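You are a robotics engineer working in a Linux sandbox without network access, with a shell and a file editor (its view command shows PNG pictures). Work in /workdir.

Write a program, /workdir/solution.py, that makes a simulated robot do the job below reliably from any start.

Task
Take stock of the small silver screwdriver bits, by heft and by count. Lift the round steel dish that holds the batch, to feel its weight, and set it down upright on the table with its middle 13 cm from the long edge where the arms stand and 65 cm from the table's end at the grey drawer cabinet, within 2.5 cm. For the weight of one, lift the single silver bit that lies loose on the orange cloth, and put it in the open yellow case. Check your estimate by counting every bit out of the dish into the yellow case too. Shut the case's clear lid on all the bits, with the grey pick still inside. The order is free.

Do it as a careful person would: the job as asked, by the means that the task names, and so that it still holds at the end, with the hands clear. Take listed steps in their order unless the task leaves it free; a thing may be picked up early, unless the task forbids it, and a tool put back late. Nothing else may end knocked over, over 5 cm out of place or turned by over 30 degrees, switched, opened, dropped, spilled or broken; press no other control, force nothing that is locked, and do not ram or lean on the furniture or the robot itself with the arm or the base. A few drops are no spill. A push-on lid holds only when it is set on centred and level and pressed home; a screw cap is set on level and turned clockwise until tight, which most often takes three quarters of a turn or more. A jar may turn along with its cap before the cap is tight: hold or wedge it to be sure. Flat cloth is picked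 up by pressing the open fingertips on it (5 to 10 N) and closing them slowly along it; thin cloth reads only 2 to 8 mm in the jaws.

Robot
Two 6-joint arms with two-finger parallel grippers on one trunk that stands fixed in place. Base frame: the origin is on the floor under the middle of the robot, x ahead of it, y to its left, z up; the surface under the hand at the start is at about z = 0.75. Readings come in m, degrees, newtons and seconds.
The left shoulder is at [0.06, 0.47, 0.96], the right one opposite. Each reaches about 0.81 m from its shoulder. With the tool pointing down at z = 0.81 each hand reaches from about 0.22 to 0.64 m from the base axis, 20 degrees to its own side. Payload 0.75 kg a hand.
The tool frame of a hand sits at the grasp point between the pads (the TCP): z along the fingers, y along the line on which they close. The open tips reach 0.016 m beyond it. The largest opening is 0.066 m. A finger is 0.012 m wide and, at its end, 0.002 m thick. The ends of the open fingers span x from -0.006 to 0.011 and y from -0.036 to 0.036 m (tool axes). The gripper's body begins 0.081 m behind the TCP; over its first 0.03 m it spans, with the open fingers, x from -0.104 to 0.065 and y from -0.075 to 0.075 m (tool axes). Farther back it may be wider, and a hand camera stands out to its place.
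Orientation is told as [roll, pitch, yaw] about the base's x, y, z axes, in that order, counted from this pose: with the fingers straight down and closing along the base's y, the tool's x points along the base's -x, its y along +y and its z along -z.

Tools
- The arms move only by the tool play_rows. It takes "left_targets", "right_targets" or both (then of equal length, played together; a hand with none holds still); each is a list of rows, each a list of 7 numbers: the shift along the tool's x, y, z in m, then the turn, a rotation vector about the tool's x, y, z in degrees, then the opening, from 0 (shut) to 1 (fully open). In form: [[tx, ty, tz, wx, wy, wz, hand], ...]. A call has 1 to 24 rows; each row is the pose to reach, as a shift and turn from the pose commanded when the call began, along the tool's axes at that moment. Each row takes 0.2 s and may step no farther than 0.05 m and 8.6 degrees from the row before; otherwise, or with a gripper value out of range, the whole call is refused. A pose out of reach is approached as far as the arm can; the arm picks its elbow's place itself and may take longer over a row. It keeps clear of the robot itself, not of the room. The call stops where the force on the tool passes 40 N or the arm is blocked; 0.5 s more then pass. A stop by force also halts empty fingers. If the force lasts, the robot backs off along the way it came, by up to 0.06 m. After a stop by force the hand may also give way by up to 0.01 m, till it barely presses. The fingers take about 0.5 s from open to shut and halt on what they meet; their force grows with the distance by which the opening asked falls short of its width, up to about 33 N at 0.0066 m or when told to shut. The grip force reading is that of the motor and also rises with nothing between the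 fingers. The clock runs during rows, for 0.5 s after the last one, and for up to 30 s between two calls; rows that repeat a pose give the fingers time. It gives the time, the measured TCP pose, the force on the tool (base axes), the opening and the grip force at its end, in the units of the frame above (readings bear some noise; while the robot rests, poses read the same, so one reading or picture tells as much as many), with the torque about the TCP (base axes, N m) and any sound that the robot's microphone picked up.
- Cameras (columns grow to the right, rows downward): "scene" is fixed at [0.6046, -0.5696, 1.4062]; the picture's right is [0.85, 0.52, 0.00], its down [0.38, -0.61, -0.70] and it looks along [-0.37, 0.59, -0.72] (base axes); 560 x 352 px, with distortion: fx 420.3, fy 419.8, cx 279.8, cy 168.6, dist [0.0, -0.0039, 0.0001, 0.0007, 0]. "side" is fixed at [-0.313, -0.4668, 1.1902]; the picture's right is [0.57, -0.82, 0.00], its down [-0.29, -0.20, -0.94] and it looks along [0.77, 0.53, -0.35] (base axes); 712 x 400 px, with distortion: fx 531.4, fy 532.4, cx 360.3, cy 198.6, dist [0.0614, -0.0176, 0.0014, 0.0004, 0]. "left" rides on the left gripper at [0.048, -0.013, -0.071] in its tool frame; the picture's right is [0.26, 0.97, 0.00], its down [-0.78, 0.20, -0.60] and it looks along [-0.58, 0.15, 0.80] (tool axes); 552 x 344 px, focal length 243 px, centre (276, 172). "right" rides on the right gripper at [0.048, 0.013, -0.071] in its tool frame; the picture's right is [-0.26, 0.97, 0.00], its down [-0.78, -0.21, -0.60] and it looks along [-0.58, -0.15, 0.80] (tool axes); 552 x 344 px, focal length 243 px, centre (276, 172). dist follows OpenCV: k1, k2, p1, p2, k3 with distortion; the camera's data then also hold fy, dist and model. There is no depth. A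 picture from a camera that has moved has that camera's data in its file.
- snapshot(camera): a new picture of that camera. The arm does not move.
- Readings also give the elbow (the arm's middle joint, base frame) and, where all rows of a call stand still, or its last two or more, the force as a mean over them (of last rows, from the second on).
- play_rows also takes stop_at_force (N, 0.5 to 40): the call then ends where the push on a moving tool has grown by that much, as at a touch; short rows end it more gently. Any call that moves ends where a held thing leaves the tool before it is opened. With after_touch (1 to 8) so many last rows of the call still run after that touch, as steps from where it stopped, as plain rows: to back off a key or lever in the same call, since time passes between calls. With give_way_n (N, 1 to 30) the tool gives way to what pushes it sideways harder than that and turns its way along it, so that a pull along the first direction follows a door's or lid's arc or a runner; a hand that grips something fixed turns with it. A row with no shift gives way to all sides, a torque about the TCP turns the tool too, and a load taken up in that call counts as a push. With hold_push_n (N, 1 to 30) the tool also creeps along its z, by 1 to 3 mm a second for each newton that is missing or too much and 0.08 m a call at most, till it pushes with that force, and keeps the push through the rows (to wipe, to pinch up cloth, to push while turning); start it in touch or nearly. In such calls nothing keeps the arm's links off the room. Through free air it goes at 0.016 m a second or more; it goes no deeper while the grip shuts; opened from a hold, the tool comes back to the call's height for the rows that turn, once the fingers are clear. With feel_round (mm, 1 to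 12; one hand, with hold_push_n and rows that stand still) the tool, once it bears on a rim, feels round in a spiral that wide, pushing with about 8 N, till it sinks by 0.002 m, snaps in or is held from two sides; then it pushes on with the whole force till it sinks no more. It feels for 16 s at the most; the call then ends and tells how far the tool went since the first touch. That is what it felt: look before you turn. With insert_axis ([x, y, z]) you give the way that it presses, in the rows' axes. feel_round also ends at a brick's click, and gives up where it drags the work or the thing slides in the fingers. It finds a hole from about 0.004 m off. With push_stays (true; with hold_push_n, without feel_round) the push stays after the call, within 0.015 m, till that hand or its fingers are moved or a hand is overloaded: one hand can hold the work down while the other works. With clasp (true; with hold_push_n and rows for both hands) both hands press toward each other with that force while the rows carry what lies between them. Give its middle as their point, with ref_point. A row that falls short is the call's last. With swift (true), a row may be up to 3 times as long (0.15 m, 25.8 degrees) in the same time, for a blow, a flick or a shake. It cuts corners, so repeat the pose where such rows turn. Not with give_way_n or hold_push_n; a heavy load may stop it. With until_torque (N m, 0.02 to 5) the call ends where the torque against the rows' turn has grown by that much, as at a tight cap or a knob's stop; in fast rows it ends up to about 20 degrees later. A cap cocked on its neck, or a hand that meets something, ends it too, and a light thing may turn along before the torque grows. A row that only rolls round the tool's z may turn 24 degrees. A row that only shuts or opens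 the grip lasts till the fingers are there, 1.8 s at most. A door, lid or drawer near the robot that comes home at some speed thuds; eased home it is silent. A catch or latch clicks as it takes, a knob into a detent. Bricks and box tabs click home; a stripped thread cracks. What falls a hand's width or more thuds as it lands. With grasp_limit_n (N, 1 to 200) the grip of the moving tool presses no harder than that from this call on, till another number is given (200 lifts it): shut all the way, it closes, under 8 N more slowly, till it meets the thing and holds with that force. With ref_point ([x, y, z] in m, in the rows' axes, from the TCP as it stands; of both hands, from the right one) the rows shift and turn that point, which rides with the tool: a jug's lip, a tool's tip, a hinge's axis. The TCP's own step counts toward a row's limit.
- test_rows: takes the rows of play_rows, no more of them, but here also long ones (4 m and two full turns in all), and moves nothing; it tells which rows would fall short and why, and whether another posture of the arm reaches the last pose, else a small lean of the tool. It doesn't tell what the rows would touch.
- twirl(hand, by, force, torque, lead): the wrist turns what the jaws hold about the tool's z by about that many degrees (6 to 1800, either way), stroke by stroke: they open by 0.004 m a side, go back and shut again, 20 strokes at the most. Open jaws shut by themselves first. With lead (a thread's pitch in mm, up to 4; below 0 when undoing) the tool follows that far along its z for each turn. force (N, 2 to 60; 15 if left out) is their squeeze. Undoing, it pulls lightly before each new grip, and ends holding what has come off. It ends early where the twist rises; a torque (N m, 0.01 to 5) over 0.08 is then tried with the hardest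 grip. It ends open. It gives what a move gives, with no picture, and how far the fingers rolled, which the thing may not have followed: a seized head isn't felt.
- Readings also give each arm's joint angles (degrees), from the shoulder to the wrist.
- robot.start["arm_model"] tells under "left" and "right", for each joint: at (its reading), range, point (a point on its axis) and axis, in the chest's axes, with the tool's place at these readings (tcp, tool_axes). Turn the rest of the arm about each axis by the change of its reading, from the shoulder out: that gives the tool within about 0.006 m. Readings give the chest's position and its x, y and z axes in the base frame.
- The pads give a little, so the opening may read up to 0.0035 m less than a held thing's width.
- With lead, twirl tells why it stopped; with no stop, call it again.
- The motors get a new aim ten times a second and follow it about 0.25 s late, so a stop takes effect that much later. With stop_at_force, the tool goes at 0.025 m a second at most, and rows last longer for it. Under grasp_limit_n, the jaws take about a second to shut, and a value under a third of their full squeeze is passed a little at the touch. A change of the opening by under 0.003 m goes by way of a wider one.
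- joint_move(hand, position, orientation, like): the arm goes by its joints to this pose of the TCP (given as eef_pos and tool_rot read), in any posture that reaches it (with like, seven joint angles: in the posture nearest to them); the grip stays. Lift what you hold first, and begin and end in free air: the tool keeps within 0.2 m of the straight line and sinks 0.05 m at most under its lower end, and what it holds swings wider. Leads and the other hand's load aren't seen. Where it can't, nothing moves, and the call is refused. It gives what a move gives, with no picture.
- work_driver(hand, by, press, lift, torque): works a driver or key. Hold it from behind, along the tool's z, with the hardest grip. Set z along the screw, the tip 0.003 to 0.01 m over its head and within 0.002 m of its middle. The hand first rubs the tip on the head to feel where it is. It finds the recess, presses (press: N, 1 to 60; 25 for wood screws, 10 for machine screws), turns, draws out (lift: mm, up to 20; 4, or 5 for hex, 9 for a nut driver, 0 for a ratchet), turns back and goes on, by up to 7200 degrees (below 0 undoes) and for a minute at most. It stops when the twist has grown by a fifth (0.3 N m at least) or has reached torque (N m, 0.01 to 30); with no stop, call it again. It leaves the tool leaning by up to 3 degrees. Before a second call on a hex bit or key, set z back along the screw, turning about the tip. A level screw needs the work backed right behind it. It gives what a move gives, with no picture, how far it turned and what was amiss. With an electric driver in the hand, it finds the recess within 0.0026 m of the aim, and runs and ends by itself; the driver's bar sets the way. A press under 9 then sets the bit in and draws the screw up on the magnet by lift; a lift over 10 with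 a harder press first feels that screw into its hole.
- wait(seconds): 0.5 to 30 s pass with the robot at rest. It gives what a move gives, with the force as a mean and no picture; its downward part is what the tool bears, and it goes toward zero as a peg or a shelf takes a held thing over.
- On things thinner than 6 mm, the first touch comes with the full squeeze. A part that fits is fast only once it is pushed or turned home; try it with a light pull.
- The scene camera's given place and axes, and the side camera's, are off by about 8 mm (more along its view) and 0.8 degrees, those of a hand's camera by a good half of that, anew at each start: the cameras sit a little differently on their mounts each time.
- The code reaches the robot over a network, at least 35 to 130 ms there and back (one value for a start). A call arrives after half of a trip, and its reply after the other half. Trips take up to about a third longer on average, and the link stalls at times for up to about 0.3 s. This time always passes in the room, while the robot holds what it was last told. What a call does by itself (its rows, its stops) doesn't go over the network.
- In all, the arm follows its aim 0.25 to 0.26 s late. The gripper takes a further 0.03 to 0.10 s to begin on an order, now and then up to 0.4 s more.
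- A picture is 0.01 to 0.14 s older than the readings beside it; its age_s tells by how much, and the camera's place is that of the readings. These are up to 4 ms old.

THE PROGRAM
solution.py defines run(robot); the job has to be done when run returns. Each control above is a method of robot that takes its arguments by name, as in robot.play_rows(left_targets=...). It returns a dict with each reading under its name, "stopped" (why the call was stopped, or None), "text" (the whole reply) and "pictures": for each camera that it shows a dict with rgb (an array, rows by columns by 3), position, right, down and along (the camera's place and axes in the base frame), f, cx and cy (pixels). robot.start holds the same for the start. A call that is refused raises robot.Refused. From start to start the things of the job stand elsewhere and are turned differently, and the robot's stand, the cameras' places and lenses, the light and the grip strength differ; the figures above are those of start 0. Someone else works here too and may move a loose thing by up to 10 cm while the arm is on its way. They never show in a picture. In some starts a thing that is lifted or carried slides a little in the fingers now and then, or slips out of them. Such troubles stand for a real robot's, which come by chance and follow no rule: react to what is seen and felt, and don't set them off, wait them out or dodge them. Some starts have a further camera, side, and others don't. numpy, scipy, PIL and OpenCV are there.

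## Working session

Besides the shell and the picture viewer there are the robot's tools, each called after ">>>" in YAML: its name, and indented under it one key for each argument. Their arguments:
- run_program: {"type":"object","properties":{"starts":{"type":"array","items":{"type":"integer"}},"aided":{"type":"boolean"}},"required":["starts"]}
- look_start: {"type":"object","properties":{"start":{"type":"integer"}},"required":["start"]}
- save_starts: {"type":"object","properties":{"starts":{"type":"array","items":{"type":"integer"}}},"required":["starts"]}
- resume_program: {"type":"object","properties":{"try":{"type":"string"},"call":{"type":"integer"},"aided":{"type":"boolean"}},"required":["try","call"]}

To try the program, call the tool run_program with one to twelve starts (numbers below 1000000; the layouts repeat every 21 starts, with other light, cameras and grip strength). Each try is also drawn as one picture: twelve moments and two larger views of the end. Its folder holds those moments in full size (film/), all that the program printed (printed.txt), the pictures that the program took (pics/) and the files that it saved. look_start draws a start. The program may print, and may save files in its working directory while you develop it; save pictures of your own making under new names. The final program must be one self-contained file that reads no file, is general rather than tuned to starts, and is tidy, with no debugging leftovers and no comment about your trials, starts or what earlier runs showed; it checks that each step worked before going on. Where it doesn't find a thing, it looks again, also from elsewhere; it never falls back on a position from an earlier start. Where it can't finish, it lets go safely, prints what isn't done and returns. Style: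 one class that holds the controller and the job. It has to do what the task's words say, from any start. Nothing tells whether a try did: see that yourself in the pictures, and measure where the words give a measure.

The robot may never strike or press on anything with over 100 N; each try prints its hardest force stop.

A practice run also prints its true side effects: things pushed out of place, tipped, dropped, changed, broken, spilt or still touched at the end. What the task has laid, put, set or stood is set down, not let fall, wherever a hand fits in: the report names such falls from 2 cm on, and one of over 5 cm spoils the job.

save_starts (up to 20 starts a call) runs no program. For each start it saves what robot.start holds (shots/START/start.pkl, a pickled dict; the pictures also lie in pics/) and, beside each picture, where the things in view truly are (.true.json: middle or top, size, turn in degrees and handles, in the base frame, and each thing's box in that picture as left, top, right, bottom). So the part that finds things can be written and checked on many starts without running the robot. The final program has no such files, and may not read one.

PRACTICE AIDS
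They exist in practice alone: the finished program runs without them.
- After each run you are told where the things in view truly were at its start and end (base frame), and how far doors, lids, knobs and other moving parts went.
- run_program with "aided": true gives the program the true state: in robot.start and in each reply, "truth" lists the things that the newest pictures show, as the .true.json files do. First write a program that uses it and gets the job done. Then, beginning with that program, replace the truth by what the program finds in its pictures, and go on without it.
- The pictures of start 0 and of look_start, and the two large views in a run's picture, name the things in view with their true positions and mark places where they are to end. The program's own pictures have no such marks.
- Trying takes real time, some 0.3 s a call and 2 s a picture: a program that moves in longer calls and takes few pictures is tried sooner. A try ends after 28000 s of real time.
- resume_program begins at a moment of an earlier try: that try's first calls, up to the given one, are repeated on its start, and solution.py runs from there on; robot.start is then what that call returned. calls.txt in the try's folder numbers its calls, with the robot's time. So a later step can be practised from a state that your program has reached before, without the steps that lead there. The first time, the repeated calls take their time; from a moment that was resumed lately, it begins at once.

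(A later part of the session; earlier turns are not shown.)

>>> run_program:
  starts: [2,0,1,4,11,14,6,15]
  aided: true

```text
start 2: the program ran to its end; ended at 1452 s after 740 calls; force stops 0; side effects: none; picture: runs/020_start2/film.png
truly, at the start (base frame, m): steel parts dish middle [0.33, -0.15, 0.771], turned -90.0 degrees; driver bit middle [0.266, 0.07, 0.752], turned -90.0 degrees; yellow bit case middle [0.349, 0.04, 0.756], turned -90.0 degrees; driver bit middle [0.346, -0.135, 0.766], turned -90.0 degrees; driver bit middle [0.316, -0.165, 0.766], turned -90.0 degrees; bit case lid middle [0.415, 0.04, 0.786], turned to 125.3 degrees (shut 0.0, open 180.0); plastic opening pick middle [0.343, 0.081, 0.755], turned -90.0 degrees; blue parts tray middle [0.57, -0.17, 0.759], turned -87.0 degrees; hair dryer cord middle [0.576, 0.208, 0.756]; dusting brush middle [0.594, -0.369, 0.754], turned -6.0 degrees
truly, at the end (base frame, m): steel parts dish middle [0.309, 0.193, 0.771], turned -97.0 degrees; driver bit middle [0.211, 0.043, 0.752], turned 144.0 degrees; yellow bit case middle [0.345, 0.036, 0.756], turned -88.0 degrees; driver bit middle [0.342, 0.01, 0.756], turned 1.0 degrees; driver bit middle [0.337, -0.014, 0.756], turned 0.0 degrees; bit case lid middle [0.346, 0.036, 0.766], turned to 0.0 degrees (shut 0.0, open 180.0); dusting brush middle [0.594, -0.369, 0.754], turned -6.0 degrees; plastic opening pick middle [0.338, 0.078, 0.755], turned -89.0 degrees; hair dryer cord middle [0.576, 0.208, 0.756]; hair dryer middle [0.595, 0.631, 0.792], turned -99.0 degrees
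truly, parts that move: bit case lid turns from 0 (shut) to 180 (open) degrees: 125.3 at the start, 0 to 125.6 on the way, 0 at the end; dryer heat switch slides from 0 (shut) to 9 (open) mm: -0 at the start, -0 to -0 on the way, -0 at the end; dryer power switch slides from 0 (shut) to 9 (open) mm: -0 at the start, -0 to -0 on the way, -0 at the end; socket box switch turns from -12 (shut) to 12 (open) degrees: 12 at the start, 12 to 12 on the way, 12 at the end; silver laptop lid turns from 0 (shut) to 130 (open) degrees: -0 at the start, -0 to -0 on the way, -0 at the end; tweezers leg turns from 0 (shut) to 5 (open) degrees: -0 at the start, -0 to -0 on the way, -0 at the end
HARNESS bit [-47. -32.] 54
One bit weighs 0.0 N; the joints tell no finer than about 1 N.
put [0.208 0.04 ] [-216.    0.  -30.]
giveup: it was not found or not held
Not done: putting the loose bit in the case (it was not found or not held).
giveup: it was not found or not held
The dish with its batch weighs about 3.9 N.
By count the batch is 2 bits; 2 bits in all are seen in the case.

start 0: the program ran to its end; ended at 407 s after 236 calls; force stops 0; side effects: none; picture: runs/020_start0/film.png
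truly, at the start (base frame, m): steel parts dish middle [0.38, -0.25, 0.771], turned -90.0 degrees; orange work table top [0.69, 0.372, 0.75], turned -90.0 degrees; driver bit middle [0.316, -0.03, 0.752], turned -90.0 degrees; yellow bit case middle [0.399, -0.06, 0.756], turned -90.0 degrees; driver bit middle [0.396, -0.235, 0.766], turned -90.0 degrees; driver bit middle [0.366, -0.265, 0.766], turned -90.0 degrees; bit case lid middle [0.465, -0.06, 0.786], turned to 125.3 degrees (shut 0.0, open 180.0); plastic opening pick middle [0.393, -0.019, 0.755], turned -90.0 degrees; blue parts tray middle [0.62, -0.27, 0.759], turned -87.0 degrees
truly, at the end (base frame, m): steel parts dish middle [0.372, 0.099, 0.771], turned -99.0 degrees; orange work table top [0.69, 0.372, 0.75], turned -90.0 degrees; driver bit middle [0.384, -0.093, 0.756], turned 179.0 degrees; yellow bit case middle [0.395, -0.064, 0.756], turned -91.0 degrees; driver bit middle [0.407, -0.116, 0.756], turned -177.0 degrees; driver bit middle [0.379, -0.115, 0.756], turned 178.0 degrees; bit case lid middle [0.396, -0.064, 0.766], turned to 0.1 degrees (shut 0.0, open 180.0); dryer heat switch middle [0.599, 0.487, 0.798], slid to -0.0 (shut 0.0, open 0.009); blue parts tray middle [0.62, -0.27, 0.759], turned -87.0 degrees; dusting brush middle [0.644, -0.47, 0.754], turned -6.0 degrees; hair dryer middle [0.645, 0.531, 0.792], turned -99.0 degrees
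truly, parts that move: bit case lid turns from 0 (shut) to 180 (open) degrees: 125.3 at the start, 0.1 to 125.7 on the way, 0.1 at the end; dryer heat switch slides from 0 (shut) to 9 (open) mm: -0 at the start, -0 to -0 on the way, -0 at the end; socket box switch turns from -12 (shut) to 12 (open) degrees: 12 at the start, 12 to 12 on the way, 12 at the end
HARNESS bit [-44.  48.] 76
One bit weighs 0.2 N; the joints tell no finer than about 1 N.
put [0.269 0.013] [-14.   0.   0.]
One bit weighs 0.0 N; the joints tell no finer than about 1 N.
The dish with its batch weighs about 2.7 N.
By count the batch is 2 bits; 3 bits in all are seen in the case.

start 1: the program ran to its end; ended at 375 s after 220 calls; force stops 0; side effects: none; picture: runs/020_start1/film.png
truly, at the start (base frame, m): steel parts dish middle [0.38, -0.15, 0.771], turned -90.0 degrees; driver bit middle [0.316, 0.07, 0.752], turned -90.0 degrees; yellow bit case middle [0.399, 0.04, 0.756], turned -90.0 degrees; driver bit middle [0.396, -0.135, 0.766], turned -90.0 degrees; driver bit middle [0.366, -0.165, 0.766], turned -90.0 degrees; bit case lid middle [0.465, 0.04, 0.786], turned to 125.3 degrees (shut 0.0, open 180.0); plastic opening pick middle [0.393, 0.081, 0.755], turned -90.0 degrees; blue parts tray middle [0.62, -0.17, 0.759], turned -87.0 degrees; hair dryer cord middle [0.626, 0.208, 0.756]
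truly, at the end (base frame, m): steel parts dish middle [0.366, 0.201, 0.771], turned -89.0 degrees; driver bit middle [0.384, 0.014, 0.756], turned 5.0 degrees; yellow bit case middle [0.391, 0.041, 0.756], turned -88.0 degrees; driver bit middle [0.411, -0.011, 0.756], turned 0.0 degrees; driver bit middle [0.38, -0.009, 0.756], turned 1.0 degrees; bit case lid middle [0.392, 0.041, 0.766], turned to 0.0 degrees (shut 0.0, open 180.0); plastic opening pick middle [0.385, 0.082, 0.755], turned -88.0 degrees; dusting brush middle [0.644, -0.37, 0.754], turned -6.0 degrees
truly, parts that move: bit case lid turns from 0 (shut) to 180 (open) degrees: 125.3 at the start, 0 to 126.2 on the way, 0 at the end; dryer heat switch slides from 0 (shut) to 9 (open) mm: -0 at the start, -0 to -0 on the way, -0 at the end; socket box switch turns from -12 (shut) to 12 (open) degrees: 12 at the start, 12 to 12 on the way, 12 at the end
HARNESS bit [-47. -64.] 6
One bit weighs 0.7 N; the joints tell no finer than about 1 N.
put [0.26  0.002] [-84.   0.   0.]
slipped at 78 stow_loose_bit/fetch_from_cloth/ferry/pick
One bit weighs 0.0 N; the joints tell no finer than about 1 N.
The dish with its batch weighs about 4.2 N.
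By count the batch is 2 bits; 3 bits in all are seen in the case.

start 4: the program ran to its end; ended at 319 s after 202 calls; force stops 0; side effects: none; picture: runs/020_start4/film.png
truly, at the start (base frame, m): steel parts dish middle [0.38, -0.1, 0.771], turned -90.0 degrees; driver bit middle [0.316, 0.12, 0.752], turned -90.0 degrees; yellow bit case middle [0.399, 0.09, 0.756], turned -90.0 degrees; driver bit middle [0.396, -0.085, 0.766], turned -90.0 degrees; driver bit middle [0.366, -0.115, 0.766], turned -90.0 degrees; bit case lid middle [0.465, 0.09, 0.786], turned to 125.3 degrees (shut 0.0, open 180.0); plastic opening pick middle [0.393, 0.131, 0.755], turned -90.0 degrees; hair dryer cord middle [0.626, 0.258, 0.756]
truly, at the end (base frame, m): steel parts dish middle [0.372, 0.244, 0.771], turned -82.0 degrees; driver bit middle [0.388, 0.065, 0.756], turned 18.0 degrees; yellow bit case middle [0.397, 0.092, 0.756], turned -89.0 degrees; driver bit middle [0.387, 0.043, 0.756], turned 0.0 degrees; driver bit middle [0.415, 0.039, 0.756], turned 0.0 degrees; bit case lid middle [0.398, 0.092, 0.766], turned to 0.0 degrees (shut 0.0, open 180.0); plastic opening pick middle [0.39, 0.133, 0.755], turned -89.0 degrees; hair dryer cord middle [0.626, 0.258, 0.756]
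truly, parts that move: bit case lid turns from 0 (shut) to 180 (open) degrees: 125.3 at the start, 0 to 125.6 on the way, 0 at the end; socket box switch turns from -12 (shut) to 12 (open) degrees: 12 at the start, 12 to 12 on the way, 12 at the end
HARNESS bit [-53.  29.] -86
One bit weighs 0.0 N; the joints tell no finer than about 1 N.
put [0.258 0.147] [4. 0. 0.]
One bit weighs 0.0 N; the joints tell no finer than about 1 N.
The dish with its batch weighs about 3.2 N.
By count the batch is 2 bits; 3 bits in all are seen in the case.

start 11: the program ran to its end; ended at 317 s after 198 calls; force stops 0; side effects: none; picture: runs/020_start11/film.png
truly, at the start (base frame, m): steel parts dish middle [0.33, -0.1, 0.771], turned -90.0 degrees; driver bit middle [0.266, 0.12, 0.752], turned -90.0 degrees; yellow bit case middle [0.349, 0.09, 0.756], turned -90.0 degrees; driver bit middle [0.346, -0.085, 0.766], turned -90.0 degrees; driver bit middle [0.316, -0.115, 0.766], turned -90.0 degrees; bit case lid middle [0.415, 0.09, 0.786], turned to 125.3 degrees (shut 0.0, open 180.0); plastic opening pick middle [0.343, 0.131, 0.755], turned -90.0 degrees; hair dryer cord middle [0.576, 0.258, 0.756]; blue parts tray middle [0.57, -0.12, 0.759], turned -87.0 degrees
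truly, at the end (base frame, m): steel parts dish middle [0.316, 0.247, 0.771], turned -92.0 degrees; orange work table top [0.64, 0.522, 0.75], turned -90.0 degrees; driver bit middle [0.339, 0.064, 0.756], turned -1.0 degrees; yellow bit case middle [0.346, 0.085, 0.756], turned -90.0 degrees; driver bit middle [0.333, 0.038, 0.756], turned 1.0 degrees; driver bit middle [0.36, 0.033, 0.756], turned 0.0 degrees; bit case lid middle [0.347, 0.085, 0.766], turned to 0.1 degrees (shut 0.0, open 180.0); plastic opening pick middle [0.341, 0.129, 0.755], turned -89.0 degrees; dusting brush middle [0.594, -0.319, 0.754], turned -6.0 degrees; hair dryer cord middle [0.576, 0.258, 0.756]
truly, parts that move: bit case lid turns from 0 (shut) to 180 (open) degrees: 125.3 at the start, 0.1 to 126.2 on the way, 0.1 at the end; dryer heat switch slides from 0 (shut) to 9 (open) mm: -0 at the start, -0 to -0 on the way, -0 at the end; dryer power switch slides from 0 (shut) to 9 (open) mm: -0 at the start, -0 to -0 on the way, -0 at the end; socket box switch turns from -12 (shut) to 12 (open) degrees: 12 at the start, 12 to 12 on the way, 12 at the end
HARNESS bit [46. 87.] 85
put [0.299 0.211] [-5.  0.  0.]
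One bit weighs 0.2 N; the joints tell no finer than about 1 N.
The dish with its batch weighs about 2.5 N.
By count the batch is 2 bits; 3 bits in all are seen in the case.

start 14: the program ran to its end; ended at 375 s after 230 calls; force stops 0; side effects: none; picture: runs/020_start14/film.png
truly, at the start (base frame, m): steel parts dish middle [0.33, -0.25, 0.771], turned -90.0 degrees; orange work table top [0.64, 0.373, 0.75], turned -90.0 degrees; driver bit middle [0.266, -0.03, 0.752], turned -90.0 degrees; yellow bit case middle [0.349, -0.06, 0.756], turned -90.0 degrees; driver bit middle [0.346, -0.235, 0.766], turned -90.0 degrees; driver bit middle [0.316, -0.265, 0.766], turned -90.0 degrees; bit case lid middle [0.415, -0.06, 0.786], turned to 125.3 degrees (shut 0.0, open 180.0); plastic opening pick middle [0.343, -0.019, 0.755], turned -90.0 degrees; hair dryer cord middle [0.576, 0.108, 0.756]; blue parts tray middle [0.57, -0.27, 0.759], turned -87.0 degrees; dusting brush middle [0.594, -0.469, 0.754], turned -6.0 degrees; spare memory module middle [0.73, -0.39, 0.752], turned -102.0 degrees
truly, at the end (base frame, m): steel parts dish middle [0.32, 0.104, 0.771], turned -109.0 degrees; orange work table top [0.64, 0.373, 0.75], turned -90.0 degrees; driver bit middle [0.337, -0.087, 0.756], turned -179.0 degrees; yellow bit case middle [0.348, -0.062, 0.756], turned -90.0 degrees; driver bit middle [0.332, -0.113, 0.756], turned 180.0 degrees; driver bit middle [0.362, -0.115, 0.756], turned 179.0 degrees; bit case lid middle [0.349, -0.062, 0.766], turned to 0.0 degrees (shut 0.0, open 180.0); dryer heat switch middle [0.549, 0.487, 0.798], slid to -0.0 (shut 0.0, open 0.009); dryer power switch middle [0.576, 0.483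, 0.808], slid to -0.0 (shut 0.0, open 0.009); blue parts tray middle [0.57, -0.27, 0.759], turned -87.0 degrees; dusting brush middle [0.594, -0.469, 0.754], turned -6.0 degrees; hair dryer middle [0.595, 0.531, 0.792], turned -99.0 degrees
truly, parts that move: bit case lid turns from 0 (shut) to 180 (open) degrees: 125.3 at the start, 0 to 125.4 on the way, 0 at the end; dryer heat switch slides from 0 (shut) to 9 (open) mm: -0 at the start, -0 to -0 on the way, -0 at the end; dryer power switch slides from 0 (shut) to 9 (open) mm: -0 at the start, -0 to -0 on the way, -0 at the end; socket box switch turns from -12 (shut) to 12 (open) degrees: 12 at the start, 12 to 12 on the way, 12 at the end
HARNESS bit [-36.  72.] 18
One bit weighs 0.1 N; the joints tell no finer than about 1 N.
put [0.223 0.037] [128.   0. -30.]
One bit weighs 0.0 N; the joints tell no finer than about 1 N.
The dish with its batch weighs about 3.0 N.
By count the batch is 2 bits; 3 bits in all are seen in the case.

start 6: the program ran to its end; ended at 328 s after 201 calls; force stops 1, the hardest at 40 N; side effects: none; picture: runs/020_start6/film.png
truly, at the start (base frame, m): steel parts dish middle [0.33, -0.15, 0.771], turned -90.0 degrees; orange work table top [0.64, 0.473, 0.75], turned -90.0 degrees; driver bit middle [0.266, 0.07, 0.752], turned -90.0 degrees; yellow bit case middle [0.349, 0.04, 0.756], turned -90.0 degrees; driver bit middle [0.346, -0.135, 0.766], turned -90.0 degrees; driver bit middle [0.316, -0.165, 0.766], turned -90.0 degrees; bit case lid middle [0.415, 0.04, 0.786], turned to 125.3 degrees (shut 0.0, open 180.0); blue parts tray middle [0.57, -0.17, 0.759], turned -87.0 degrees; plastic opening pick middle [0.343, 0.081, 0.755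], turned -90.0 degrees; hair dryer cord middle [0.576, 0.208, 0.756]; dusting brush middle [0.594, -0.369, 0.754], turned -6.0 degrees; spare hard drive middle [0.73, -0.17, 0.753], turned -82.0 degrees; spare memory module middle [0.73, -0.29, 0.752], turned -102.0 degrees
truly, at the end (base frame, m): steel parts dish middle [0.31, 0.199, 0.771], turned -96.0 degrees; orange work table top [0.64, 0.473, 0.75], turned -90.0 degrees; driver bit middle [0.337, 0.018, 0.756], turned 4.0 degrees; yellow bit case middle [0.346, 0.042, 0.756], turned -89.0 degrees; driver bit middle [0.336, -0.008, 0.756], turned 2.0 degrees; driver bit middle [0.364, -0.011, 0.756], turned 0.0 degrees; bit case lid middle [0.347, 0.042, 0.766], turned to 0.0 degrees (shut 0.0, open 180.0); dusting brush middle [0.594, -0.369, 0.754], turned -6.0 degrees; plastic opening pick middle [0.34, 0.082, 0.755], turned -89.0 degrees; hair dryer cord middle [0.576, 0.208, 0.756]; hair dryer middle [0.595, 0.631, 0.792], turned -99.0 degrees
truly, parts that move: bit case lid turns from 0 (shut) to 180 (open) degrees: 125.3 at the start, 0 to 125.5 on the way, 0 at the end; dryer heat switch slides from 0 (shut) to 9 (open) mm: -0 at the start, -0 to -0 on the way, -0 at the end; dryer power switch slides from 0 (shut) to 9 (open) mm: -0 at the start, -0 to -0 on the way, -0 at the end; socket box switch turns from -12 (shut) to 12 (open) degrees: 12 at the start, 12 to 12 on the way, 12 at the end
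HARNESS bit [  3. -80.] -52
One bit weighs 0.0 N; the joints tell no finer than about 1 N.
put [ 0.268 -0.012] [-142.    0.    0.]
One bit weighs 0.1 N; the joints tell no finer than about 1 N.
The dish with its batch weighs about 3.0 N.
By count the batch is 2 bits; 3 bits in all are seen in the case.

start 15: the program ran to its end; ended at 358 s after 226 calls; force stops 0; side effects: none; picture: runs/020_start15/film.png
truly, at the start (base frame, m): steel parts dish middle [0.33, -0.1, 0.771], turned -90.0 degrees; driver bit middle [0.266, 0.12, 0.752], turned -90.0 degrees; yellow bit case middle [0.349, 0.09, 0.756], turned -90.0 degrees; driver bit middle [0.346, -0.085, 0.766], turned -90.0 degrees; driver bit middle [0.316, -0.115, 0.766], turned -90.0 degrees; bit case lid middle [0.415, 0.09, 0.786], turned to 125.3 degrees (shut 0.0, open 180.0); plastic opening pick middle [0.343, 0.131, 0.755], turned -90.0 degrees; hair dryer cord middle [0.576, 0.258, 0.756]; blue parts tray middle [0.57, -0.12, 0.759], turned -87.0 degrees; dusting brush middle [0.594, -0.319, 0.754], turned -6.0 degrees
truly, at the end (base frame, m): steel parts dish middle [0.314, 0.248, 0.771], turned -81.0 degrees; driver bit middle [0.338, 0.063, 0.756], turned 13.0 degrees; yellow bit case middle [0.348, 0.09, 0.756], turned -90.0 degrees; driver bit middle [0.336, 0.042, 0.756], turned 0.0 degrees; driver bit middle [0.365, 0.038, 0.756], turned 1.0 degrees; bit case lid middle [0.349, 0.09, 0.766], turned to 0.0 degrees (shut 0.0, open 180.0); plastic opening pick middle [0.342, 0.132, 0.755], turned -90.0 degrees; dryer heat switch middle [0.549, 0.637, 0.798], slid to -0.0 (shut 0.0, open 0.009); dusting brush middle [0.594, -0.319, 0.754], turned -6.0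 degrees; hair dryer cord middle [0.576, 0.258, 0.756]
truly, parts that move: bit case lid turns from 0 (shut) to 180 (open) degrees: 125.3 at the start, 0 to 125.4 on the way, 0 at the end; dryer heat switch slides from 0 (shut) to 9 (open) mm: -0 at the start, -0 to -0 on the way, -0 at the end; socket box switch turns from -12 (shut) to 12 (open) degrees: 12 at the start, 12 to 12 on the way, 12 at the end
HARNESS bit [-0. 57.] 0
One bit weighs 0.6 N; the joints tell no finer than about 1 N.
put [0.257 0.175] [-90.   0.   0.]
One bit weighs 0.0 N; the joints tell no finer than about 1 N.
The dish with its batch weighs about 2.8 N.
By count the batch is 2 bits; 3 bits in all are seen in the case.
```

```bash
cd /workdir && ls && wc -l src/*.py && cat mk.sh && grep -E "BITS|TAKE" runs/020_start2/out.txt | head -60
```

```text
cache
cord2.pkl
dev
mk.sh
pics
runs
shots
solution.py
src
start0
view
  248 src/a_head.py
  481 src/b_core.py
   65 src/c_bits.py
  473 src/d_job.py
 1267 total
#!/bin/bash
cd /workdir
if [ "$1" = final ]; then cat src/*.py > solution.py
elif [ "$1" = harness ]; then (cat src/*.py dev/wrap.py dev/harness.py; echo "$2") > solution.py
else cat src/*.py dev/wrap.py > solution.py; fi
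python3 -c "import ast;ast.parse(open('/workdir/solution.py').read())" && wc -l solution.py
   BITS pick/line_up [(261.5, 72.9, 90, 0.29), (285.5, 101.9, 53, 0.12)] T [[266.0, 70.0, 752.0], [346.0, -135.0, 766.0], [316.0, -165.0, 766.0]]
   TAKE True 0.0032
   BITS stow_loose_bit/fetch_from_cloth [] T [[211.0, 43.0, 752.0], [346.0, -135.0, 766.0], [316.0, -165.0, 766.0]]
   BITS stow_loose_bit/fetch_from_cloth [] T [[211.0, 43.0, 752.0], [346.0, -135.0, 766.0], [316.0, -165.0, 766.0]]
   BITS stow_loose_bit/fetch_from_cloth [] T [[211.0, 43.0, 752.0], [346.0, -135.0, 766.0], [316.0, -165.0, 766.0]]
   BITS stow_loose_bit/fetch_from_cloth [] T [[211.0, 43.0, 752.0], [346.0, -135.0, 766.0], [316.0, -165.0, 766.0]]
   BITS stow_loose_bit/fetch_from_cloth [] T [[211.0, 43.0, 752.0], [346.0, -135.0, 766.0], [316.0, -165.0, 766.0]]
   BITS stow_loose_bit/fetch_from_cloth [(208.0, 46.0, 142, 0.28)] T [[211.0, 43.0, 752.0], [346.0, -135.0, 766.0], [316.0, -165.0, 766.0]]
   BITS stow_loose_bit/fetch_from_cloth/ferry/pick/line_up [] T [[211.0, 43.0, 752.0], [346.0, -135.0, 766.0], [316.0, -165.0, 766.0]]
   BITS stow_loose_bit/fetch_from_cloth [] T [[211.0, 43.0, 752.0], [346.0, -135.0, 766.0], [316.0, -165.0, 766.0]]
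   BITS stow_loose_bit/fetch_from_cloth [(209.0, 41.0, 142, 0.33)] T [[211.0, 43.0, 752.0], [346.0, -135.0, 766.0], [316.0, -165.0, 766.0]]
   BITS stow_loose_bit/fetch_from_cloth/ferry/pick/line_up [] T [[211.0, 43.0, 752.0], [346.0, -135.0, 766.0], [316.0, -165.0, 766.0]]
   BITS stow_loose_bit/fetch_from_cloth [(521.0, 68.0, 112, 0.21)] T [[211.0, 43.0, 752.0], [346.0, -135.0, 766.0], [316.0, -165.0, 766.0]]
   BITS stow_loose_bit/fetch_from_cloth/ferry/pick/line_up [(523.0, 46.0, 165, 0.21)] T [[211.0, 43.0, 752.0], [346.0, -135.0, 766.0], [316.0, -165.0, 766.0]]
   BITS stow_loose_bit/fetch_from_cloth/ferry/pick/line_up [] T [[211.0, 43.0, 752.0], [346.0, -135.0, 766.0], [316.0, -165.0, 766.0]]
   BITS stow_loose_bit/fetch_from_cloth [] T [[211.0, 43.0, 752.0], [346.0, -135.0, 766.0], [316.0, -165.0, 766.0]]
   BITS stow_loose_bit/fetch_from_cloth [] T [[211.0, 43.0, 752.0], [346.0, -135.0, 766.0], [316.0, -165.0, 766.0]]
   BITS stow_loose_bit/fetch_from_cloth [(218.0, 206.0, 90, 0.21)] T [[211.0, 43.0, 752.0], [346.0, -135.0, 766.0], [316.0, -165.0, 766.0]]
   BITS stow_loose_bit/fetch_from_cloth/ferry/pick/line_up [] T [[211.0, 43.0, 752.0], [346.0, -135.0, 766.0], [316.0, -165.0, 766.0]]
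   BITS stow_loose_bit/fetch_from_cloth [] T [[211.0, 43.0, 752.0], [346.0, -135.0, 766.0], [316.0, -165.0, 766.0]]
   BITS stow_loose_bit/fetch_from_cloth [] T [[211.0, 43.0, 752.0], [346.0, -135.0, 766.0], [316.0, -165.0, 766.0]]
   BITS stow_loose_bit/fetch_from_cloth [] T [[211.0, 43.0, 752.0], [346.0, -135.0, 766.0], [316.0, -165.0, 766.0]]
   BITS stow_loose_bit/fetch_from_cloth [] T [[211.0, 43.0, 752.0], [346.0, -135.0, 766.0], [316.0, -165.0, 766.0]]
   BITS stow_loose_bit/fetch_from_cloth [] T [[211.0, 43.0, 752.0], [346.0, -135.0, 766.0], [316.0, -165.0, 766.0]]
   BITS stow_loose_bit/fetch_from_cloth [(208.0, 41.0, 142, 0.42)] T [[211.0, 43.0, 752.0], [346.0, -135.0, 766.0], [316.0, -165.0, 766.0]]
   BITS stow_loose_bit/fetch_from_cloth/ferry/pick/line_up [] T [[211.0, 43.0, 752.0], [346.0, -135.0, 766.0], [316.0, -165.0, 766.0]]
   BITS stow_loose_bit/fetch_from_cloth [] T [[211.0, 43.0, 752.0], [346.0, -135.0, 766.0], [316.0, -165.0, 766.0]]
   BITS stow_loose_bit/fetch_from_cloth [(298.0, 112.0, 98, 0.19)] T [[211.0, 43.0, 752.0], [346.0, -135.0, 766.0], [316.0, -165.0, 766.0]]
   BITS stow_loose_bit/fetch_from_cloth/ferry/pick/line_up [] T [[211.0, 43.0, 752.0], [346.0, -135.0, 766.0], [316.0, -165.0, 766.0]]
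   BITS stow_loose_bit/fetch_from_cloth [] T [[211.0, 43.0, 752.0], [346.0, -135.0, 766.0], [316.0, -165.0, 766.0]]
   BITS stow_loose_bit/fetch_from_cloth [] T [[211.0, 43.0, 752.0], [346.0, -135.0, 766.0], [316.0, -165.0, 766.0]]
   BITS stow_loose_bit/fetch_from_cloth [(298.0, 183.0, 105, 0.23)] T [[211.0, 43.0, 752.0], [346.0, -135.0, 766.0], [316.0, -165.0, 766.0]]
   BITS stow_loose_bit/fetch_from_cloth/ferry/pick/line_up [(274.0, 172.0, 98, 0.25), (282.0, 152.0, 128, 0.23)] T [[211.0, 43.0, 752.0], [346.0, -135.0, 766.0], [316.0, -165.0, 766.0]]
   BITS stow_loose_bit/fetch_from_cloth/ferry/pick/line_up [] T [[211.0, 43.0, 752.0], [346.0, -135.0, 766.0], [316.0, -165.0, 766.0]]
   BITS stow_loose_bit/fetch_from_cloth [(259.0, 106.0, 165, 0.2)] T [[211.0, 43.0, 752.0], [346.0, -135.0, 766.0], [316.0, -165.0, 766.0]]
   BITS stow_loose_bit/fetch_from_cloth/ferry/pick/line_up [] T [[211.0, 43.0, 752.0], [346.0, -135.0, 766.0], [316.0, -165.0, 766.0]]
   BITS stow_loose_bit/fetch_from_cloth [] T [[211.0, 43.0, 752.0], [346.0, -135.0, 766.0], [316.0, -165.0, 766.0]]
   BITS stow_loose_bit/fetch_from_cloth [] T [[211.0, 43.0, 752.0], [346.0, -135.0, 766.0], [316.0, -165.0, 766.0]]
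   BITS stow_loose_bit/fetch_from_cloth [] T [[211.0, 43.0, 752.0], [346.0, -135.0, 766.0], [316.0, -165.0, 766.0]]
   BITS stow_loose_bit/fetch_from_cloth [] T [[211.0, 43.0, 752.0], [346.0, -135.0, 766.0], [316.0, -165.0, 766.0]]
   BITS stow_loose_bit/fetch_from_cloth [] T [[211.0, 43.0, 752.0], [346.0, -135.0, 766.0], [316.0, -165.0, 766.0]]
   BITS stow_loose_bit/fetch_from_cloth [(209.0, 44.0, 142, 0.28)] T [[211.0, 43.0, 752.0], [346.0, -135.0, 766.0], [316.0, -165.0, 766.0]]
   BITS stow_loose_bit/fetch_from_cloth/ferry/pick/line_up [] T [[211.0, 43.0, 752.0], [346.0, -135.0, 766.0], [316.0, -165.0, 766.0]]
   BITS stow_loose_bit/fetch_from_cloth [] T [[211.0, 43.0, 752.0], [346.0, -135.0, 766.0], [316.0, -165.0, 766.0]]
   BITS stow_loose_bit/fetch_from_cloth [(209.0, 41.0, 142, 0.33)] T [[211.0, 43.0, 752.0], [346.0, -135.0, 766.0], [316.0, -165.0, 766.0]]
   BITS stow_loose_bit/fetch_from_cloth/ferry/pick/line_up [] T [[211.0, 43.0, 752.0], [346.0, -135.0, 766.0], [316.0, -165.0, 766.0]]
   BITS stow_loose_bit/fetch_from_cloth [] T [[211.0, 43.0, 752.0], [346.0, -135.0, 766.0], [316.0, -165.0, 766.0]]
   BITS stow_loose_bit/fetch_from_cloth [] T [[211.0, 43.0, 752.0], [346.0, -135.0, 766.0], [316.0, -165.0, 766.0]]
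   BITS stow_loose_bit/fetch_from_cloth [] T [[211.0, 43.0, 752.0], [346.0, -135.0, 766.0], [316.0, -165.0, 766.0]]
   BITS stow_loose_bit/fetch_from_cloth [] T [[211.0, 43.0, 752.0], [346.0, -135.0, 766.0], [316.0, -165.0, 766.0]]
   BITS stow_loose_bit/fetch_from_cloth [(209.0, 42.0, 142, 0.46)] T [[211.0, 43.0, 752.0], [346.0, -135.0, 766.0], [316.0, -165.0, 766.0]]
   BITS stow_loose_bit/fetch_from_cloth/ferry/pick/line_up [] T [[211.0, 43.0, 752.0], [346.0, -135.0, 766.0], [316.0, -165.0, 766.0]]
   BITS stow_loose_bit/fetch_from_cloth [] T [[211.0, 43.0, 752.0], [346.0, -135.0, 766.0], [316.0, -165.0, 766.0]]
   BITS stow_loose_bit/fetch_from_cloth [] T [[211.0, 43.0, 752.0], [346.0, -135.0, 766.0], [316.0, -165.0, 766.0]]
   BITS stow_loose_bit/fetch_from_cloth [] T [[211.0, 43.0, 752.0], [346.0, -135.0, 766.0], [316.0, -165.0, 766.0]]
   BITS stow_loose_bit/fetch_from_cloth [] T [[211.0, 43.0, 752.0], [346.0, -135.0, 766.0], [316.0, -165.0, 766.0]]
   BITS stow_loose_bit/fetch_from_cloth [] T [[211.0, 43.0, 752.0], [346.0, -135.0, 766.0], [316.0, -165.0, 766.0]]
   BITS stow_loose_bit/fetch_from_cloth [] T [[211.0, 43.0, 752.0], [346.0, -135.0, 766.0], [316.0, -165.0, 766.0]]
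   BITS stow_loose_bit/fetch_from_cloth [] T [[211.0, 43.0, 752.0], [346.0, -135.0, 766.0], [316.0, -165.0, 766.0]]
   BITS stow_loose_bit/fetch_from_cloth [] T [[211.0, 43.0, 752.0], [346.0, -135.0, 766.0], [316.0, -165.0, 766.0]]
```

```bash
cd /workdir && cat src/a_head.py
```

```text
"""Take stock of the screwdriver bits: heft the dish and one bit, count all bits into the case, shut it.

The hand cameras do all the finding. Every picture is matched against the outlines of the table, the case and
the dish; a Kalman filter turns these matches into the places of the things and into the errors of each arm's
readings. Poses are those of the middle of the fingertips: [x, y, z, yaw, roll, pitch], in metres and degrees.
"""
from itertools import combinations, cycle, product
from types import SimpleNamespace

import cv2
import numpy as np
from scipy.ndimage import map_coordinates, maximum_filter1d
from scipy.optimize import least_squares
from scipy.spatial.transform import Rotation

# The robot.
HANDS = ("right", "left")
SIDE = {"right": -1.0, "left": 1.0}
JOINTS = [0, 1, 3, 4, 5, 6]
DOWN = np.diag([-1.0, 1.0, -1.0])
TIP = np.array([0.003, 0.0, 0.016])  # middle of the fingertips, tool frame
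FULL_GAP = 0.066
FINGER_HULLS = [  # two convex bodies that cover a finger: tool frame, mm, y counted from its pad
    [(9, 0, 16), (-1.4, 0, 16), (-25, 6, -53), (20, 31, -47), (25, 6, -51)],
    [(19, 5, -34), (18, 41, -36), (16, 43, -46), (12, 6, -62), (-18, 52, -72), (-27, 7, -54), (-10, 8, -40)]]
WRIST_TO_TIP = 0.216
PLATE_X, PLATE_Z = 0.185, 0.835  # front edge and top of the plate that bears the arms
PARKED = {hand: np.array([0.29, 0.42 * SIDE[hand], 1.0, 0, 0, 25]) for hand in HANDS}
EASY_STRETCH, STRETCH = 0.55, 0.588  # wrist from shoulder: beyond the first the hand leans, the second is the limit
JOINT_DRAG = np.radians([0.19, 0.0, 0.35, 0.25, 0.22, 0.2])  # how far a joint trails its command
SHOULDER_LAG = np.radians([[0, 1.7, -0.4, 0, 0.4, 0], [0, -0.5, -0.1, 0, 0.05, 0]])  # rising, sinking

# The things. The case's axes: u towards the hinge, v along it.
TABLE_Z = 0.75
GOAL_ON_TABLE = np.array([0.13, 0.65])
DISH_RADIUS, DISH_RIM_Z, DISH_FLOOR_Z, DISH_FLOOR_RADIUS = 0.075, 0.792, 0.7645, 0.055
DISH_SLANT = 25.0
CASE_HALF, CASE_CORNER, CASE_RIM_Z, CASE_FLOOR_Z = np.array([0.036, 0.0653]), 0.011, 0.761, 0.754
CASE_RIBS = [((-0.030, -0.039), (0.030, -0.039)), ((0.0195, -0.035), (0.0195, 0.027))]
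CASE_SLOTS = np.array([(-11.5, -28), (-13, -50), (14.5, -53)]) / 1000
HINGE, LID_LENGTH, LID_DEPTH, LID_OPEN = np.array([0.0375, 0.759]), 0.074, 0.012, 125.0  # u, z; m; m; degrees
BIT_LENGTH, BIT_WIDTH, BIT_RASTER = 0.028, 0.004, 0.001
LEVEL = {"cloth": TABLE_Z, "dish": DISH_FLOOR_Z, "case": CASE_FLOOR_Z}

# The work.
PICK_GAP, RIM_GAP, EMPTY_GAP = 0.018, 0.03, 0.0012
PICK_SHIFTS = {0: (0, 0.002, -0.002, 0.004, -0.004, 0.0055, -0.0055), 20: (0, 0.003, -0.003), 40: (0,)}  # by skew
RIM_DEPTH, HEFT_LIFT, CARRY_LIFT = 0.02, 0.056, 0.042
BIT_LEVEL, TRAVEL_LEVELS = 0.786, (0.803, 0.835, 0.87, 0.92)
LOOKOUTS = [(0.29, -0.28, 22), (0.34, -0.14, 3), (0.34, 0.05, 3), (0.29, 0.15, 25), (0.29, -0.47, 10),
            (0.25, -0.52, 25), (0.25, -0.3, 30), (0.25, 0.3, 30)]  # x, y, pitch
CASE_VIEWS = [(0, BIT_LEVEL), (0, 0.81), (0, 0.87), (0.07, 0.88), (0.07, 0.93)]  # u, z of the hand that brings a bit
SURE, FAINT, TRACE = 0.26, 0.18, 0.11  # scores of a bit on the cloth
SEARCH_SWINGS = (25, -25, 5, 40, -10, -40, 15)
PICK_RANGE = 0.66
BEHIND_LID = 0.115
GOAL_SLACK = 0.011
UP = np.array([0, 0, 1.0, 0, 0, 0])

# The filter's state: for each arm six joint offsets and the shift and tilt of its base; x, y, yaw of each thing.
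STATE = {"right": slice(0, 12), "left": slice(12, 24),
         "table": slice(24, 27), "case": slice(27, 30), "dish": slice(30, 33)}
ARM_SIGMA = np.r_[np.radians([1.0, 0.4, 0.6, 2.6, 2.2, 2.4]), [0.004] * 3, np.radians([0.3] * 3)]
LOOSE = {"case": [0.1, 0.1, 0.7], "dish": [0.1, 0.1, 0.0001]}  # spread of a thing that may have been moved
VIEW_SIGMA = np.r_[[0.0005] * 3, np.radians([0.13] * 3)]  # what is left to each single picture


class GiveUp(Exception):
    """A step cannot be done."""


class Slipped(Exception):
    """What the fingers held has left them."""


def turn(vector):
    """Rotation matrix of a rotation vector in radians."""
    return cv2.Rodrigues(np.array(vector, float))[0]


def turn_of(matrix):
    return Rotation.from_matrix(matrix).as_rotvec()


def tool_axes(pose):
    return Rotation.from_euler("ZXY", pose[3:6], degrees=True).as_matrix() @ DOWN


def heading(angle):
    return np.array([np.cos(angle), np.sin(angle)])


def to_world(place, points):
    """Points given in the axes of a thing that lies at place = (x, y, yaw), in the base frame."""
    c, s = heading(place[2])
    return np.asarray(points) @ np.array([[c, s], [-s, c]]) + place[:2]


def to_local(place, points):
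    c, s = heading(place[2])
    return (np.asarray(points) - place[:2]) @ np.array([[c, -s], [s, c]])


def at_height(points, z):
    points = np.asarray(points, float)
    return np.concatenate([points, np.full(points.shape[:-1] + (1,), z)], axis=-1)


def wrap(angle, period):
    return (angle + period / 2) % period - period / 2


def outline(thing):
    """Points along a thing's outline in its own axes, their outward normals and their height."""
    if thing == "dish":
        normals = heading(np.linspace(0, 2 * np.pi, 90, endpoint=False)).T
        return DISH_RADIUS * normals, normals, DISH_RIM_Z
    if thing == "table":
        run = np.arange(0.02, 1.1, 0.012)[:, None]
        return (np.vstack([run * [0, 1], run[:60] * [1, 0]]),
                np.array([[-1.0, 0]] * len(run) + [[0, -1.0]] * 60), TABLE_Z)
    core = CASE_HALF - CASE_CORNER
    quarter = ([((core[0], v), (1, 0)) for v in np.linspace(0.016, core[1], 11)]
               + [((u, core[1]), (0, 1)) for u in np.linspace(0.002, core[0], 8)]
               + [(core, heading(a)) for a in np.radians([22, 45, 68])])
    cores, normals = np.vstack([np.array(quarter) * s for s in product((1, -1), repeat=2)]).transpose(1, 0, 2)
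    return cores + CASE_CORNER * normals, normals, CASE_RIM_Z


def finger_edges(gap, side):
    """Start, run and outward sense in the picture of the three edges that outline a finger (tool frame)."""
    near, far = np.array([0.009, side * gap / 2, 0.016]), np.array([-0.0014, side * gap / 2, 0.016])
    return [(near, far - near, -side),
            (far, 0.030 * np.array([-0.352, side * 0.094, -1]), -side),
            (near, 0.022 * np.array([0.173, side * 0.521, -1]), side)]


def hand_points(pose, gap):
    """Points on the fingers and on the gripper's body."""
    finger = np.vstack([np.linspace(*ends, 6) for hull in FINGER_HULLS for ends in combinations(hull, 2)]) / 1000
    finger += [0, gap / 2, 0]
    body = list(product(np.linspace(-0.104, 0.065, 6), np.linspace(-0.075, 0.075, 6), [-0.081]))
    return pose[:3] + (np.vstack([finger, finger * [1, -1, 1], body]) - TIP) @ tool_axes(pose).T


def dish_points(centre, lift):
    """Points on the bottom and the rim of the dish, lifted off the table."""
    circle = outline("dish")[1]
    return np.vstack([at_height(centre + radius * circle, z + lift) for radius, z in
                      ((0.02, TABLE_Z), (0.04, TABLE_Z), (0.06, TABLE_Z), (DISH_RADIUS, DISH_RIM_Z))])


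def rim_pose(hand, centre, azimuth, depth, lift=0.0):
    """Fingertips astride the dish's wall on the side of azimuth, that deep below the rim along the wall."""
    outward, downward = depth * heading(np.radians(DISH_SLANT))[::-1]
    return np.r_[centre + heading(np.radians(azimuth)) * (DISH_RADIUS - 0.001 - outward), DISH_RIM_Z - downward + lift,
                 azimuth - 90 * SIDE[hand], -DISH_SLANT * SIDE[hand], 0]


def lid_push(angle):
    """u and z of the shut fingertips that hold the lid at this angle.

    While the lid leans back, the finger's flank bears on its free edge and rises, so as not to shove the case."""
    cos, sin = heading(np.radians(angle))
    face = HINGE + LID_DEPTH * np.array([sin, cos]) + [0.006, 0]
    if angle < 85:
        return face + np.interp(angle, [0, 85], [0.048, 0.064]) * np.array([-cos, sin])
    overlap = np.interp(angle, [85, LID_OPEN], [0.010, 0.043])
    return face + LID_LENGTH * np.array([-cos, sin]) + overlap * np.array([0.173, -1])


def project(camera, points):
    """Pixel and depth of points; camera holds position, axes (right, down, along as columns), f and centre."""
    local = (points - camera.position) @ camera.axes
    return camera.centre + camera.f * local[..., :2] / np.maximum(local[..., 2:], 1e-3), local[..., 2]


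def sample(image, pixels, outside=0.0):
    return map_coordinates(image, [pixels[..., 1], pixels[..., 0]], order=1, cval=outside, output=np.float32)


def find_edges(image, pixels, normals, window):
    """Along each normal, the place of the steepest fall of the image, and that fall over one pixel."""
    steps = np.arange(-window - 1, window + 1.01, 0.5)
    profile = sample(image, pixels[:, None] + steps[:, None] * normals[:, None], np.nan)
    fall = np.nan_to_num(profile[:, :-2] - profile[:, 2:])
    rows, peak = np.arange(len(fall)), fall[:, 1:-1].argmax(1) + 1
    before, best, after = fall[rows, peak - 1], fall[rows, peak], fall[rows, peak + 1]
    offset = steps[peak + 1] + 0.25 * np.clip((before - after) / np.minimum(before - 2 * best + after, -1e-9), -1, 1)
    return pixels + offset[:, None] * normals, best


def picture_normals(camera, points, tangents):
    """Pixels of points on a curve and the unit normals of the curve's image there."""
    pixels = project(camera, points)[0]
    run = project(camera, points + 1e-4 * tangents)[0] - pixels
    run /= np.linalg.norm(run, axis=1, keepdims=True) + 1e-12
    return pixels, run[:, ::-1] * [1, -1]


def grid(centre, half, step):
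    """A square raster of x, y round centre: rows run along x, columns along y."""
    ticks = np.arange(-round(half / step), round(half / step) + 1) * step
    return np.stack(np.meshgrid(ticks + centre[0], ticks + centre[1], indexing="ij"), axis=-1)


def disc(radius):
    return np.uint8(np.linalg.norm(grid((0, 0), radius, BIT_RASTER), axis=-1) <= radius)


def correlate(image, kernel):
    return cv2.filter2D(np.float32(image), -1, np.float32(kernel), borderType=cv2.BORDER_CONSTANT)


def peak_of(score):
    return np.unravel_index(np.argmax(score), score.shape)


def surroundings(image, size=15):
    return cv2.medianBlur(np.uint8(np.clip(255 * image + 0.5, 0, 255)), size) / np.float32(255)


def bars(places, marks, allowed, least, crowded=False):
    """Bit-sized bars in a raster of marks, best first, as (x, y, angle, score); crowded ones may have neighbours."""
    angles, scores = np.radians(np.arange(0, 180, 7.5)), []
    for angle in angles:
        frame = np.array([0, 0, angle])
        along, across = np.moveaxis(to_local(frame, grid((0, 0), 0.006, BIT_RASTER)), -1, 0)
        kernel = np.exp(-(across / 0.002) ** 2 - (along / 0.0045) ** 4)
        piece = correlate(marks, kernel / kernel.sum())

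        def at(*offsets):
            return [cv2.warpAffine(piece, np.array([[1, 0, -column], [0, 1, -row]]), piece.shape[::-1])
                    for row, column in to_world(frame, offsets) / BIT_RASTER]

        thirds, ends = at((-0.009, 0), (0, 0), (0.009, 0)), at((-0.021, 0), (0.021, 0))
        flanks = [np.mean(at((-0.008, side), (0, side), (0.008, side)), 0) for side in (-0.007, 0.007)]
        clutter = 0.8 * np.min(ends, 0) + np.min(flanks, 0) if crowded else 0.8 * np.max(ends, 0) + np.mean(flanks, 0)
        scores.append((np.min(thirds, 0) + np.mean(thirds, 0)) / 2 - clutter)
    best, angle = np.max(scores, 0) * allowed, angles[np.argmax(scores, 0)]
    found = []
    while best.max() > least and len(found) < 20:
        peak = peak_of(best)
        found.append(np.r_[places[peak], angle[peak], best[peak]])
        best[(np.abs(to_local(found[-1], places)) < [0.019, 0.0055]).all(-1)] = 0
    return found
```

```bash
cd /workdir && cat src/c_bits.py
```

```text
    # ------------------------------------------------------------------ finding bits

    def bit_marks(self, view, places, ground):
        """Where the view shows the places, and how much each stands out from its surroundings.

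        On steel a bit differs in brightness; elsewhere it lacks colour, unlike both a shadow and a gleam."""
        z = LEVEL[ground] + BIT_WIDTH / 2
        pixels = project(view, at_height(places, z))[0]
        known = self.from_above(view, places, z)[0]
        red, green, blue = (sample(channel, pixels) for channel in cv2.split(view.rgb))
        if ground == "dish":
            contrast = np.abs(green - surroundings(green)) / (surroundings(green) + 0.2)
            return known, known * contrast / (contrast + 0.1)
        chroma, saturation = red - blue, (red - blue) / (red + 0.02)
        if ground == "case":
            usual = np.median(saturation[known]) if known.any() else 1.0
            return known, known * np.clip(1 - saturation / surroundings(np.where(known, saturation, usual), 41), 0, 1)
        left = np.maximum(chroma / (surroundings(chroma) + 0.01), saturation / (surroundings(saturation) + 0.01))
        return known, known * np.clip(1 - left, 0, 1) * (surroundings(saturation) > 0.3)

    def bits_in_dish(self, views):
        """Bits on the dish's floor, from views of it as it now stands."""
        offsets = grid((0, 0), 0.07, BIT_RASTER)
        radius = np.linalg.norm(offsets, axis=-1)
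        known, marks = np.sum([self.bit_marks(view, offsets + view.found["dish"][:2], "dish") for view in views], 0)
        marks, rings = marks / np.maximum(known, 1), np.round(radius / BIT_RASTER)
        for ring in np.unique(rings[(known > 0) & (radius > DISH_FLOOR_RADIUS - 0.012)]):
            marks[rings == ring] -= np.median(marks[(rings == ring) & (known > 0)])
        marks = np.maximum(marks, 0) * (radius < DISH_FLOOR_RADIUS)
        return bars(offsets + self.place("dish")[:2], marks, radius < DISH_FLOOR_RADIUS - 0.003, 0.09)

    def bits_in_case(self, views):
        """Bits in the case, in its own axes, from views of it as it stands. On the grey pick only a gleam tells."""
        offsets = grid((0, 0), 0.085, BIT_RASTER)
        rasters = [(view, to_world(view.found["case"], offsets)) for view in views]
        known, marks = np.sum([self.bit_marks(view, places, "case") for view, places in rasters], 0)
        inside = (np.abs(offsets) < CASE_HALF - 0.002).all(-1)
        marks = inside * marks / np.maximum(known, 1)
        core = cv2.erode(np.uint8(marks > 0.35), disc(0.007))
        if core.any():
            blues = [self.from_above(view, places, CASE_FLOOR_Z + 0.003, view.rgb[..., 2])[1]
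                     for view, places in rasters]
            gleam = np.max([blue / max(np.median(blue[core > 0]), 0.2) for blue in blues], 0)
            marks *= np.where(cv2.dilate(core, disc(0.01)), np.clip(3 * (gleam - 1.1), 0, 1), 1)
        return bars(offsets, marks, inside, 0.25, crowded=True)

    def bits_on_cloth(self, view, centre, half, least):
        """Bits that lie on the cloth within half of centre. A cord looks like a shaded bit, but runs on."""
        places = grid(centre, half + BIT_LENGTH, BIT_RASTER)
        known, cloth, red, blue = self.from_above(view, places, TABLE_Z, view.masks["cloth"] | view.masks["yellow"],
                                                  view.rgb[..., 0], view.rgb[..., 2])
        allowed = known & (cv2.blur(cloth, (25, 25)) > 0.6 * cv2.blur(np.float32(known), (25, 25)))
        allowed &= (np.abs(places - centre[:2]) < half).all(-1)
        allowed &= (to_local(self.place("table"), places) > 0.008).all(-1)
        allowed &= (np.abs(to_local(self.place("case"), places) - [0.01, 0]) > CASE_HALF + [0.01, 0]).any(-1)
        dark = cv2.connectedComponents(np.uint8((red < 0.45) & (blue >= 0.42 * red)))[1]

        def runs_on(bit):
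            apart = np.abs(to_local(bit, places))
            patch = np.isin(dark, dark[(apart < [0.014, 0.004]).all(-1)]) & (dark > 0)
            return (patch & (apart > [0.02, 0.008]).any(-1)).sum() > 10

        found = bars(places, self.bit_marks(view, places, "cloth")[1], allowed, least)
        return [bit for bit in found if not runs_on(bit)]
```

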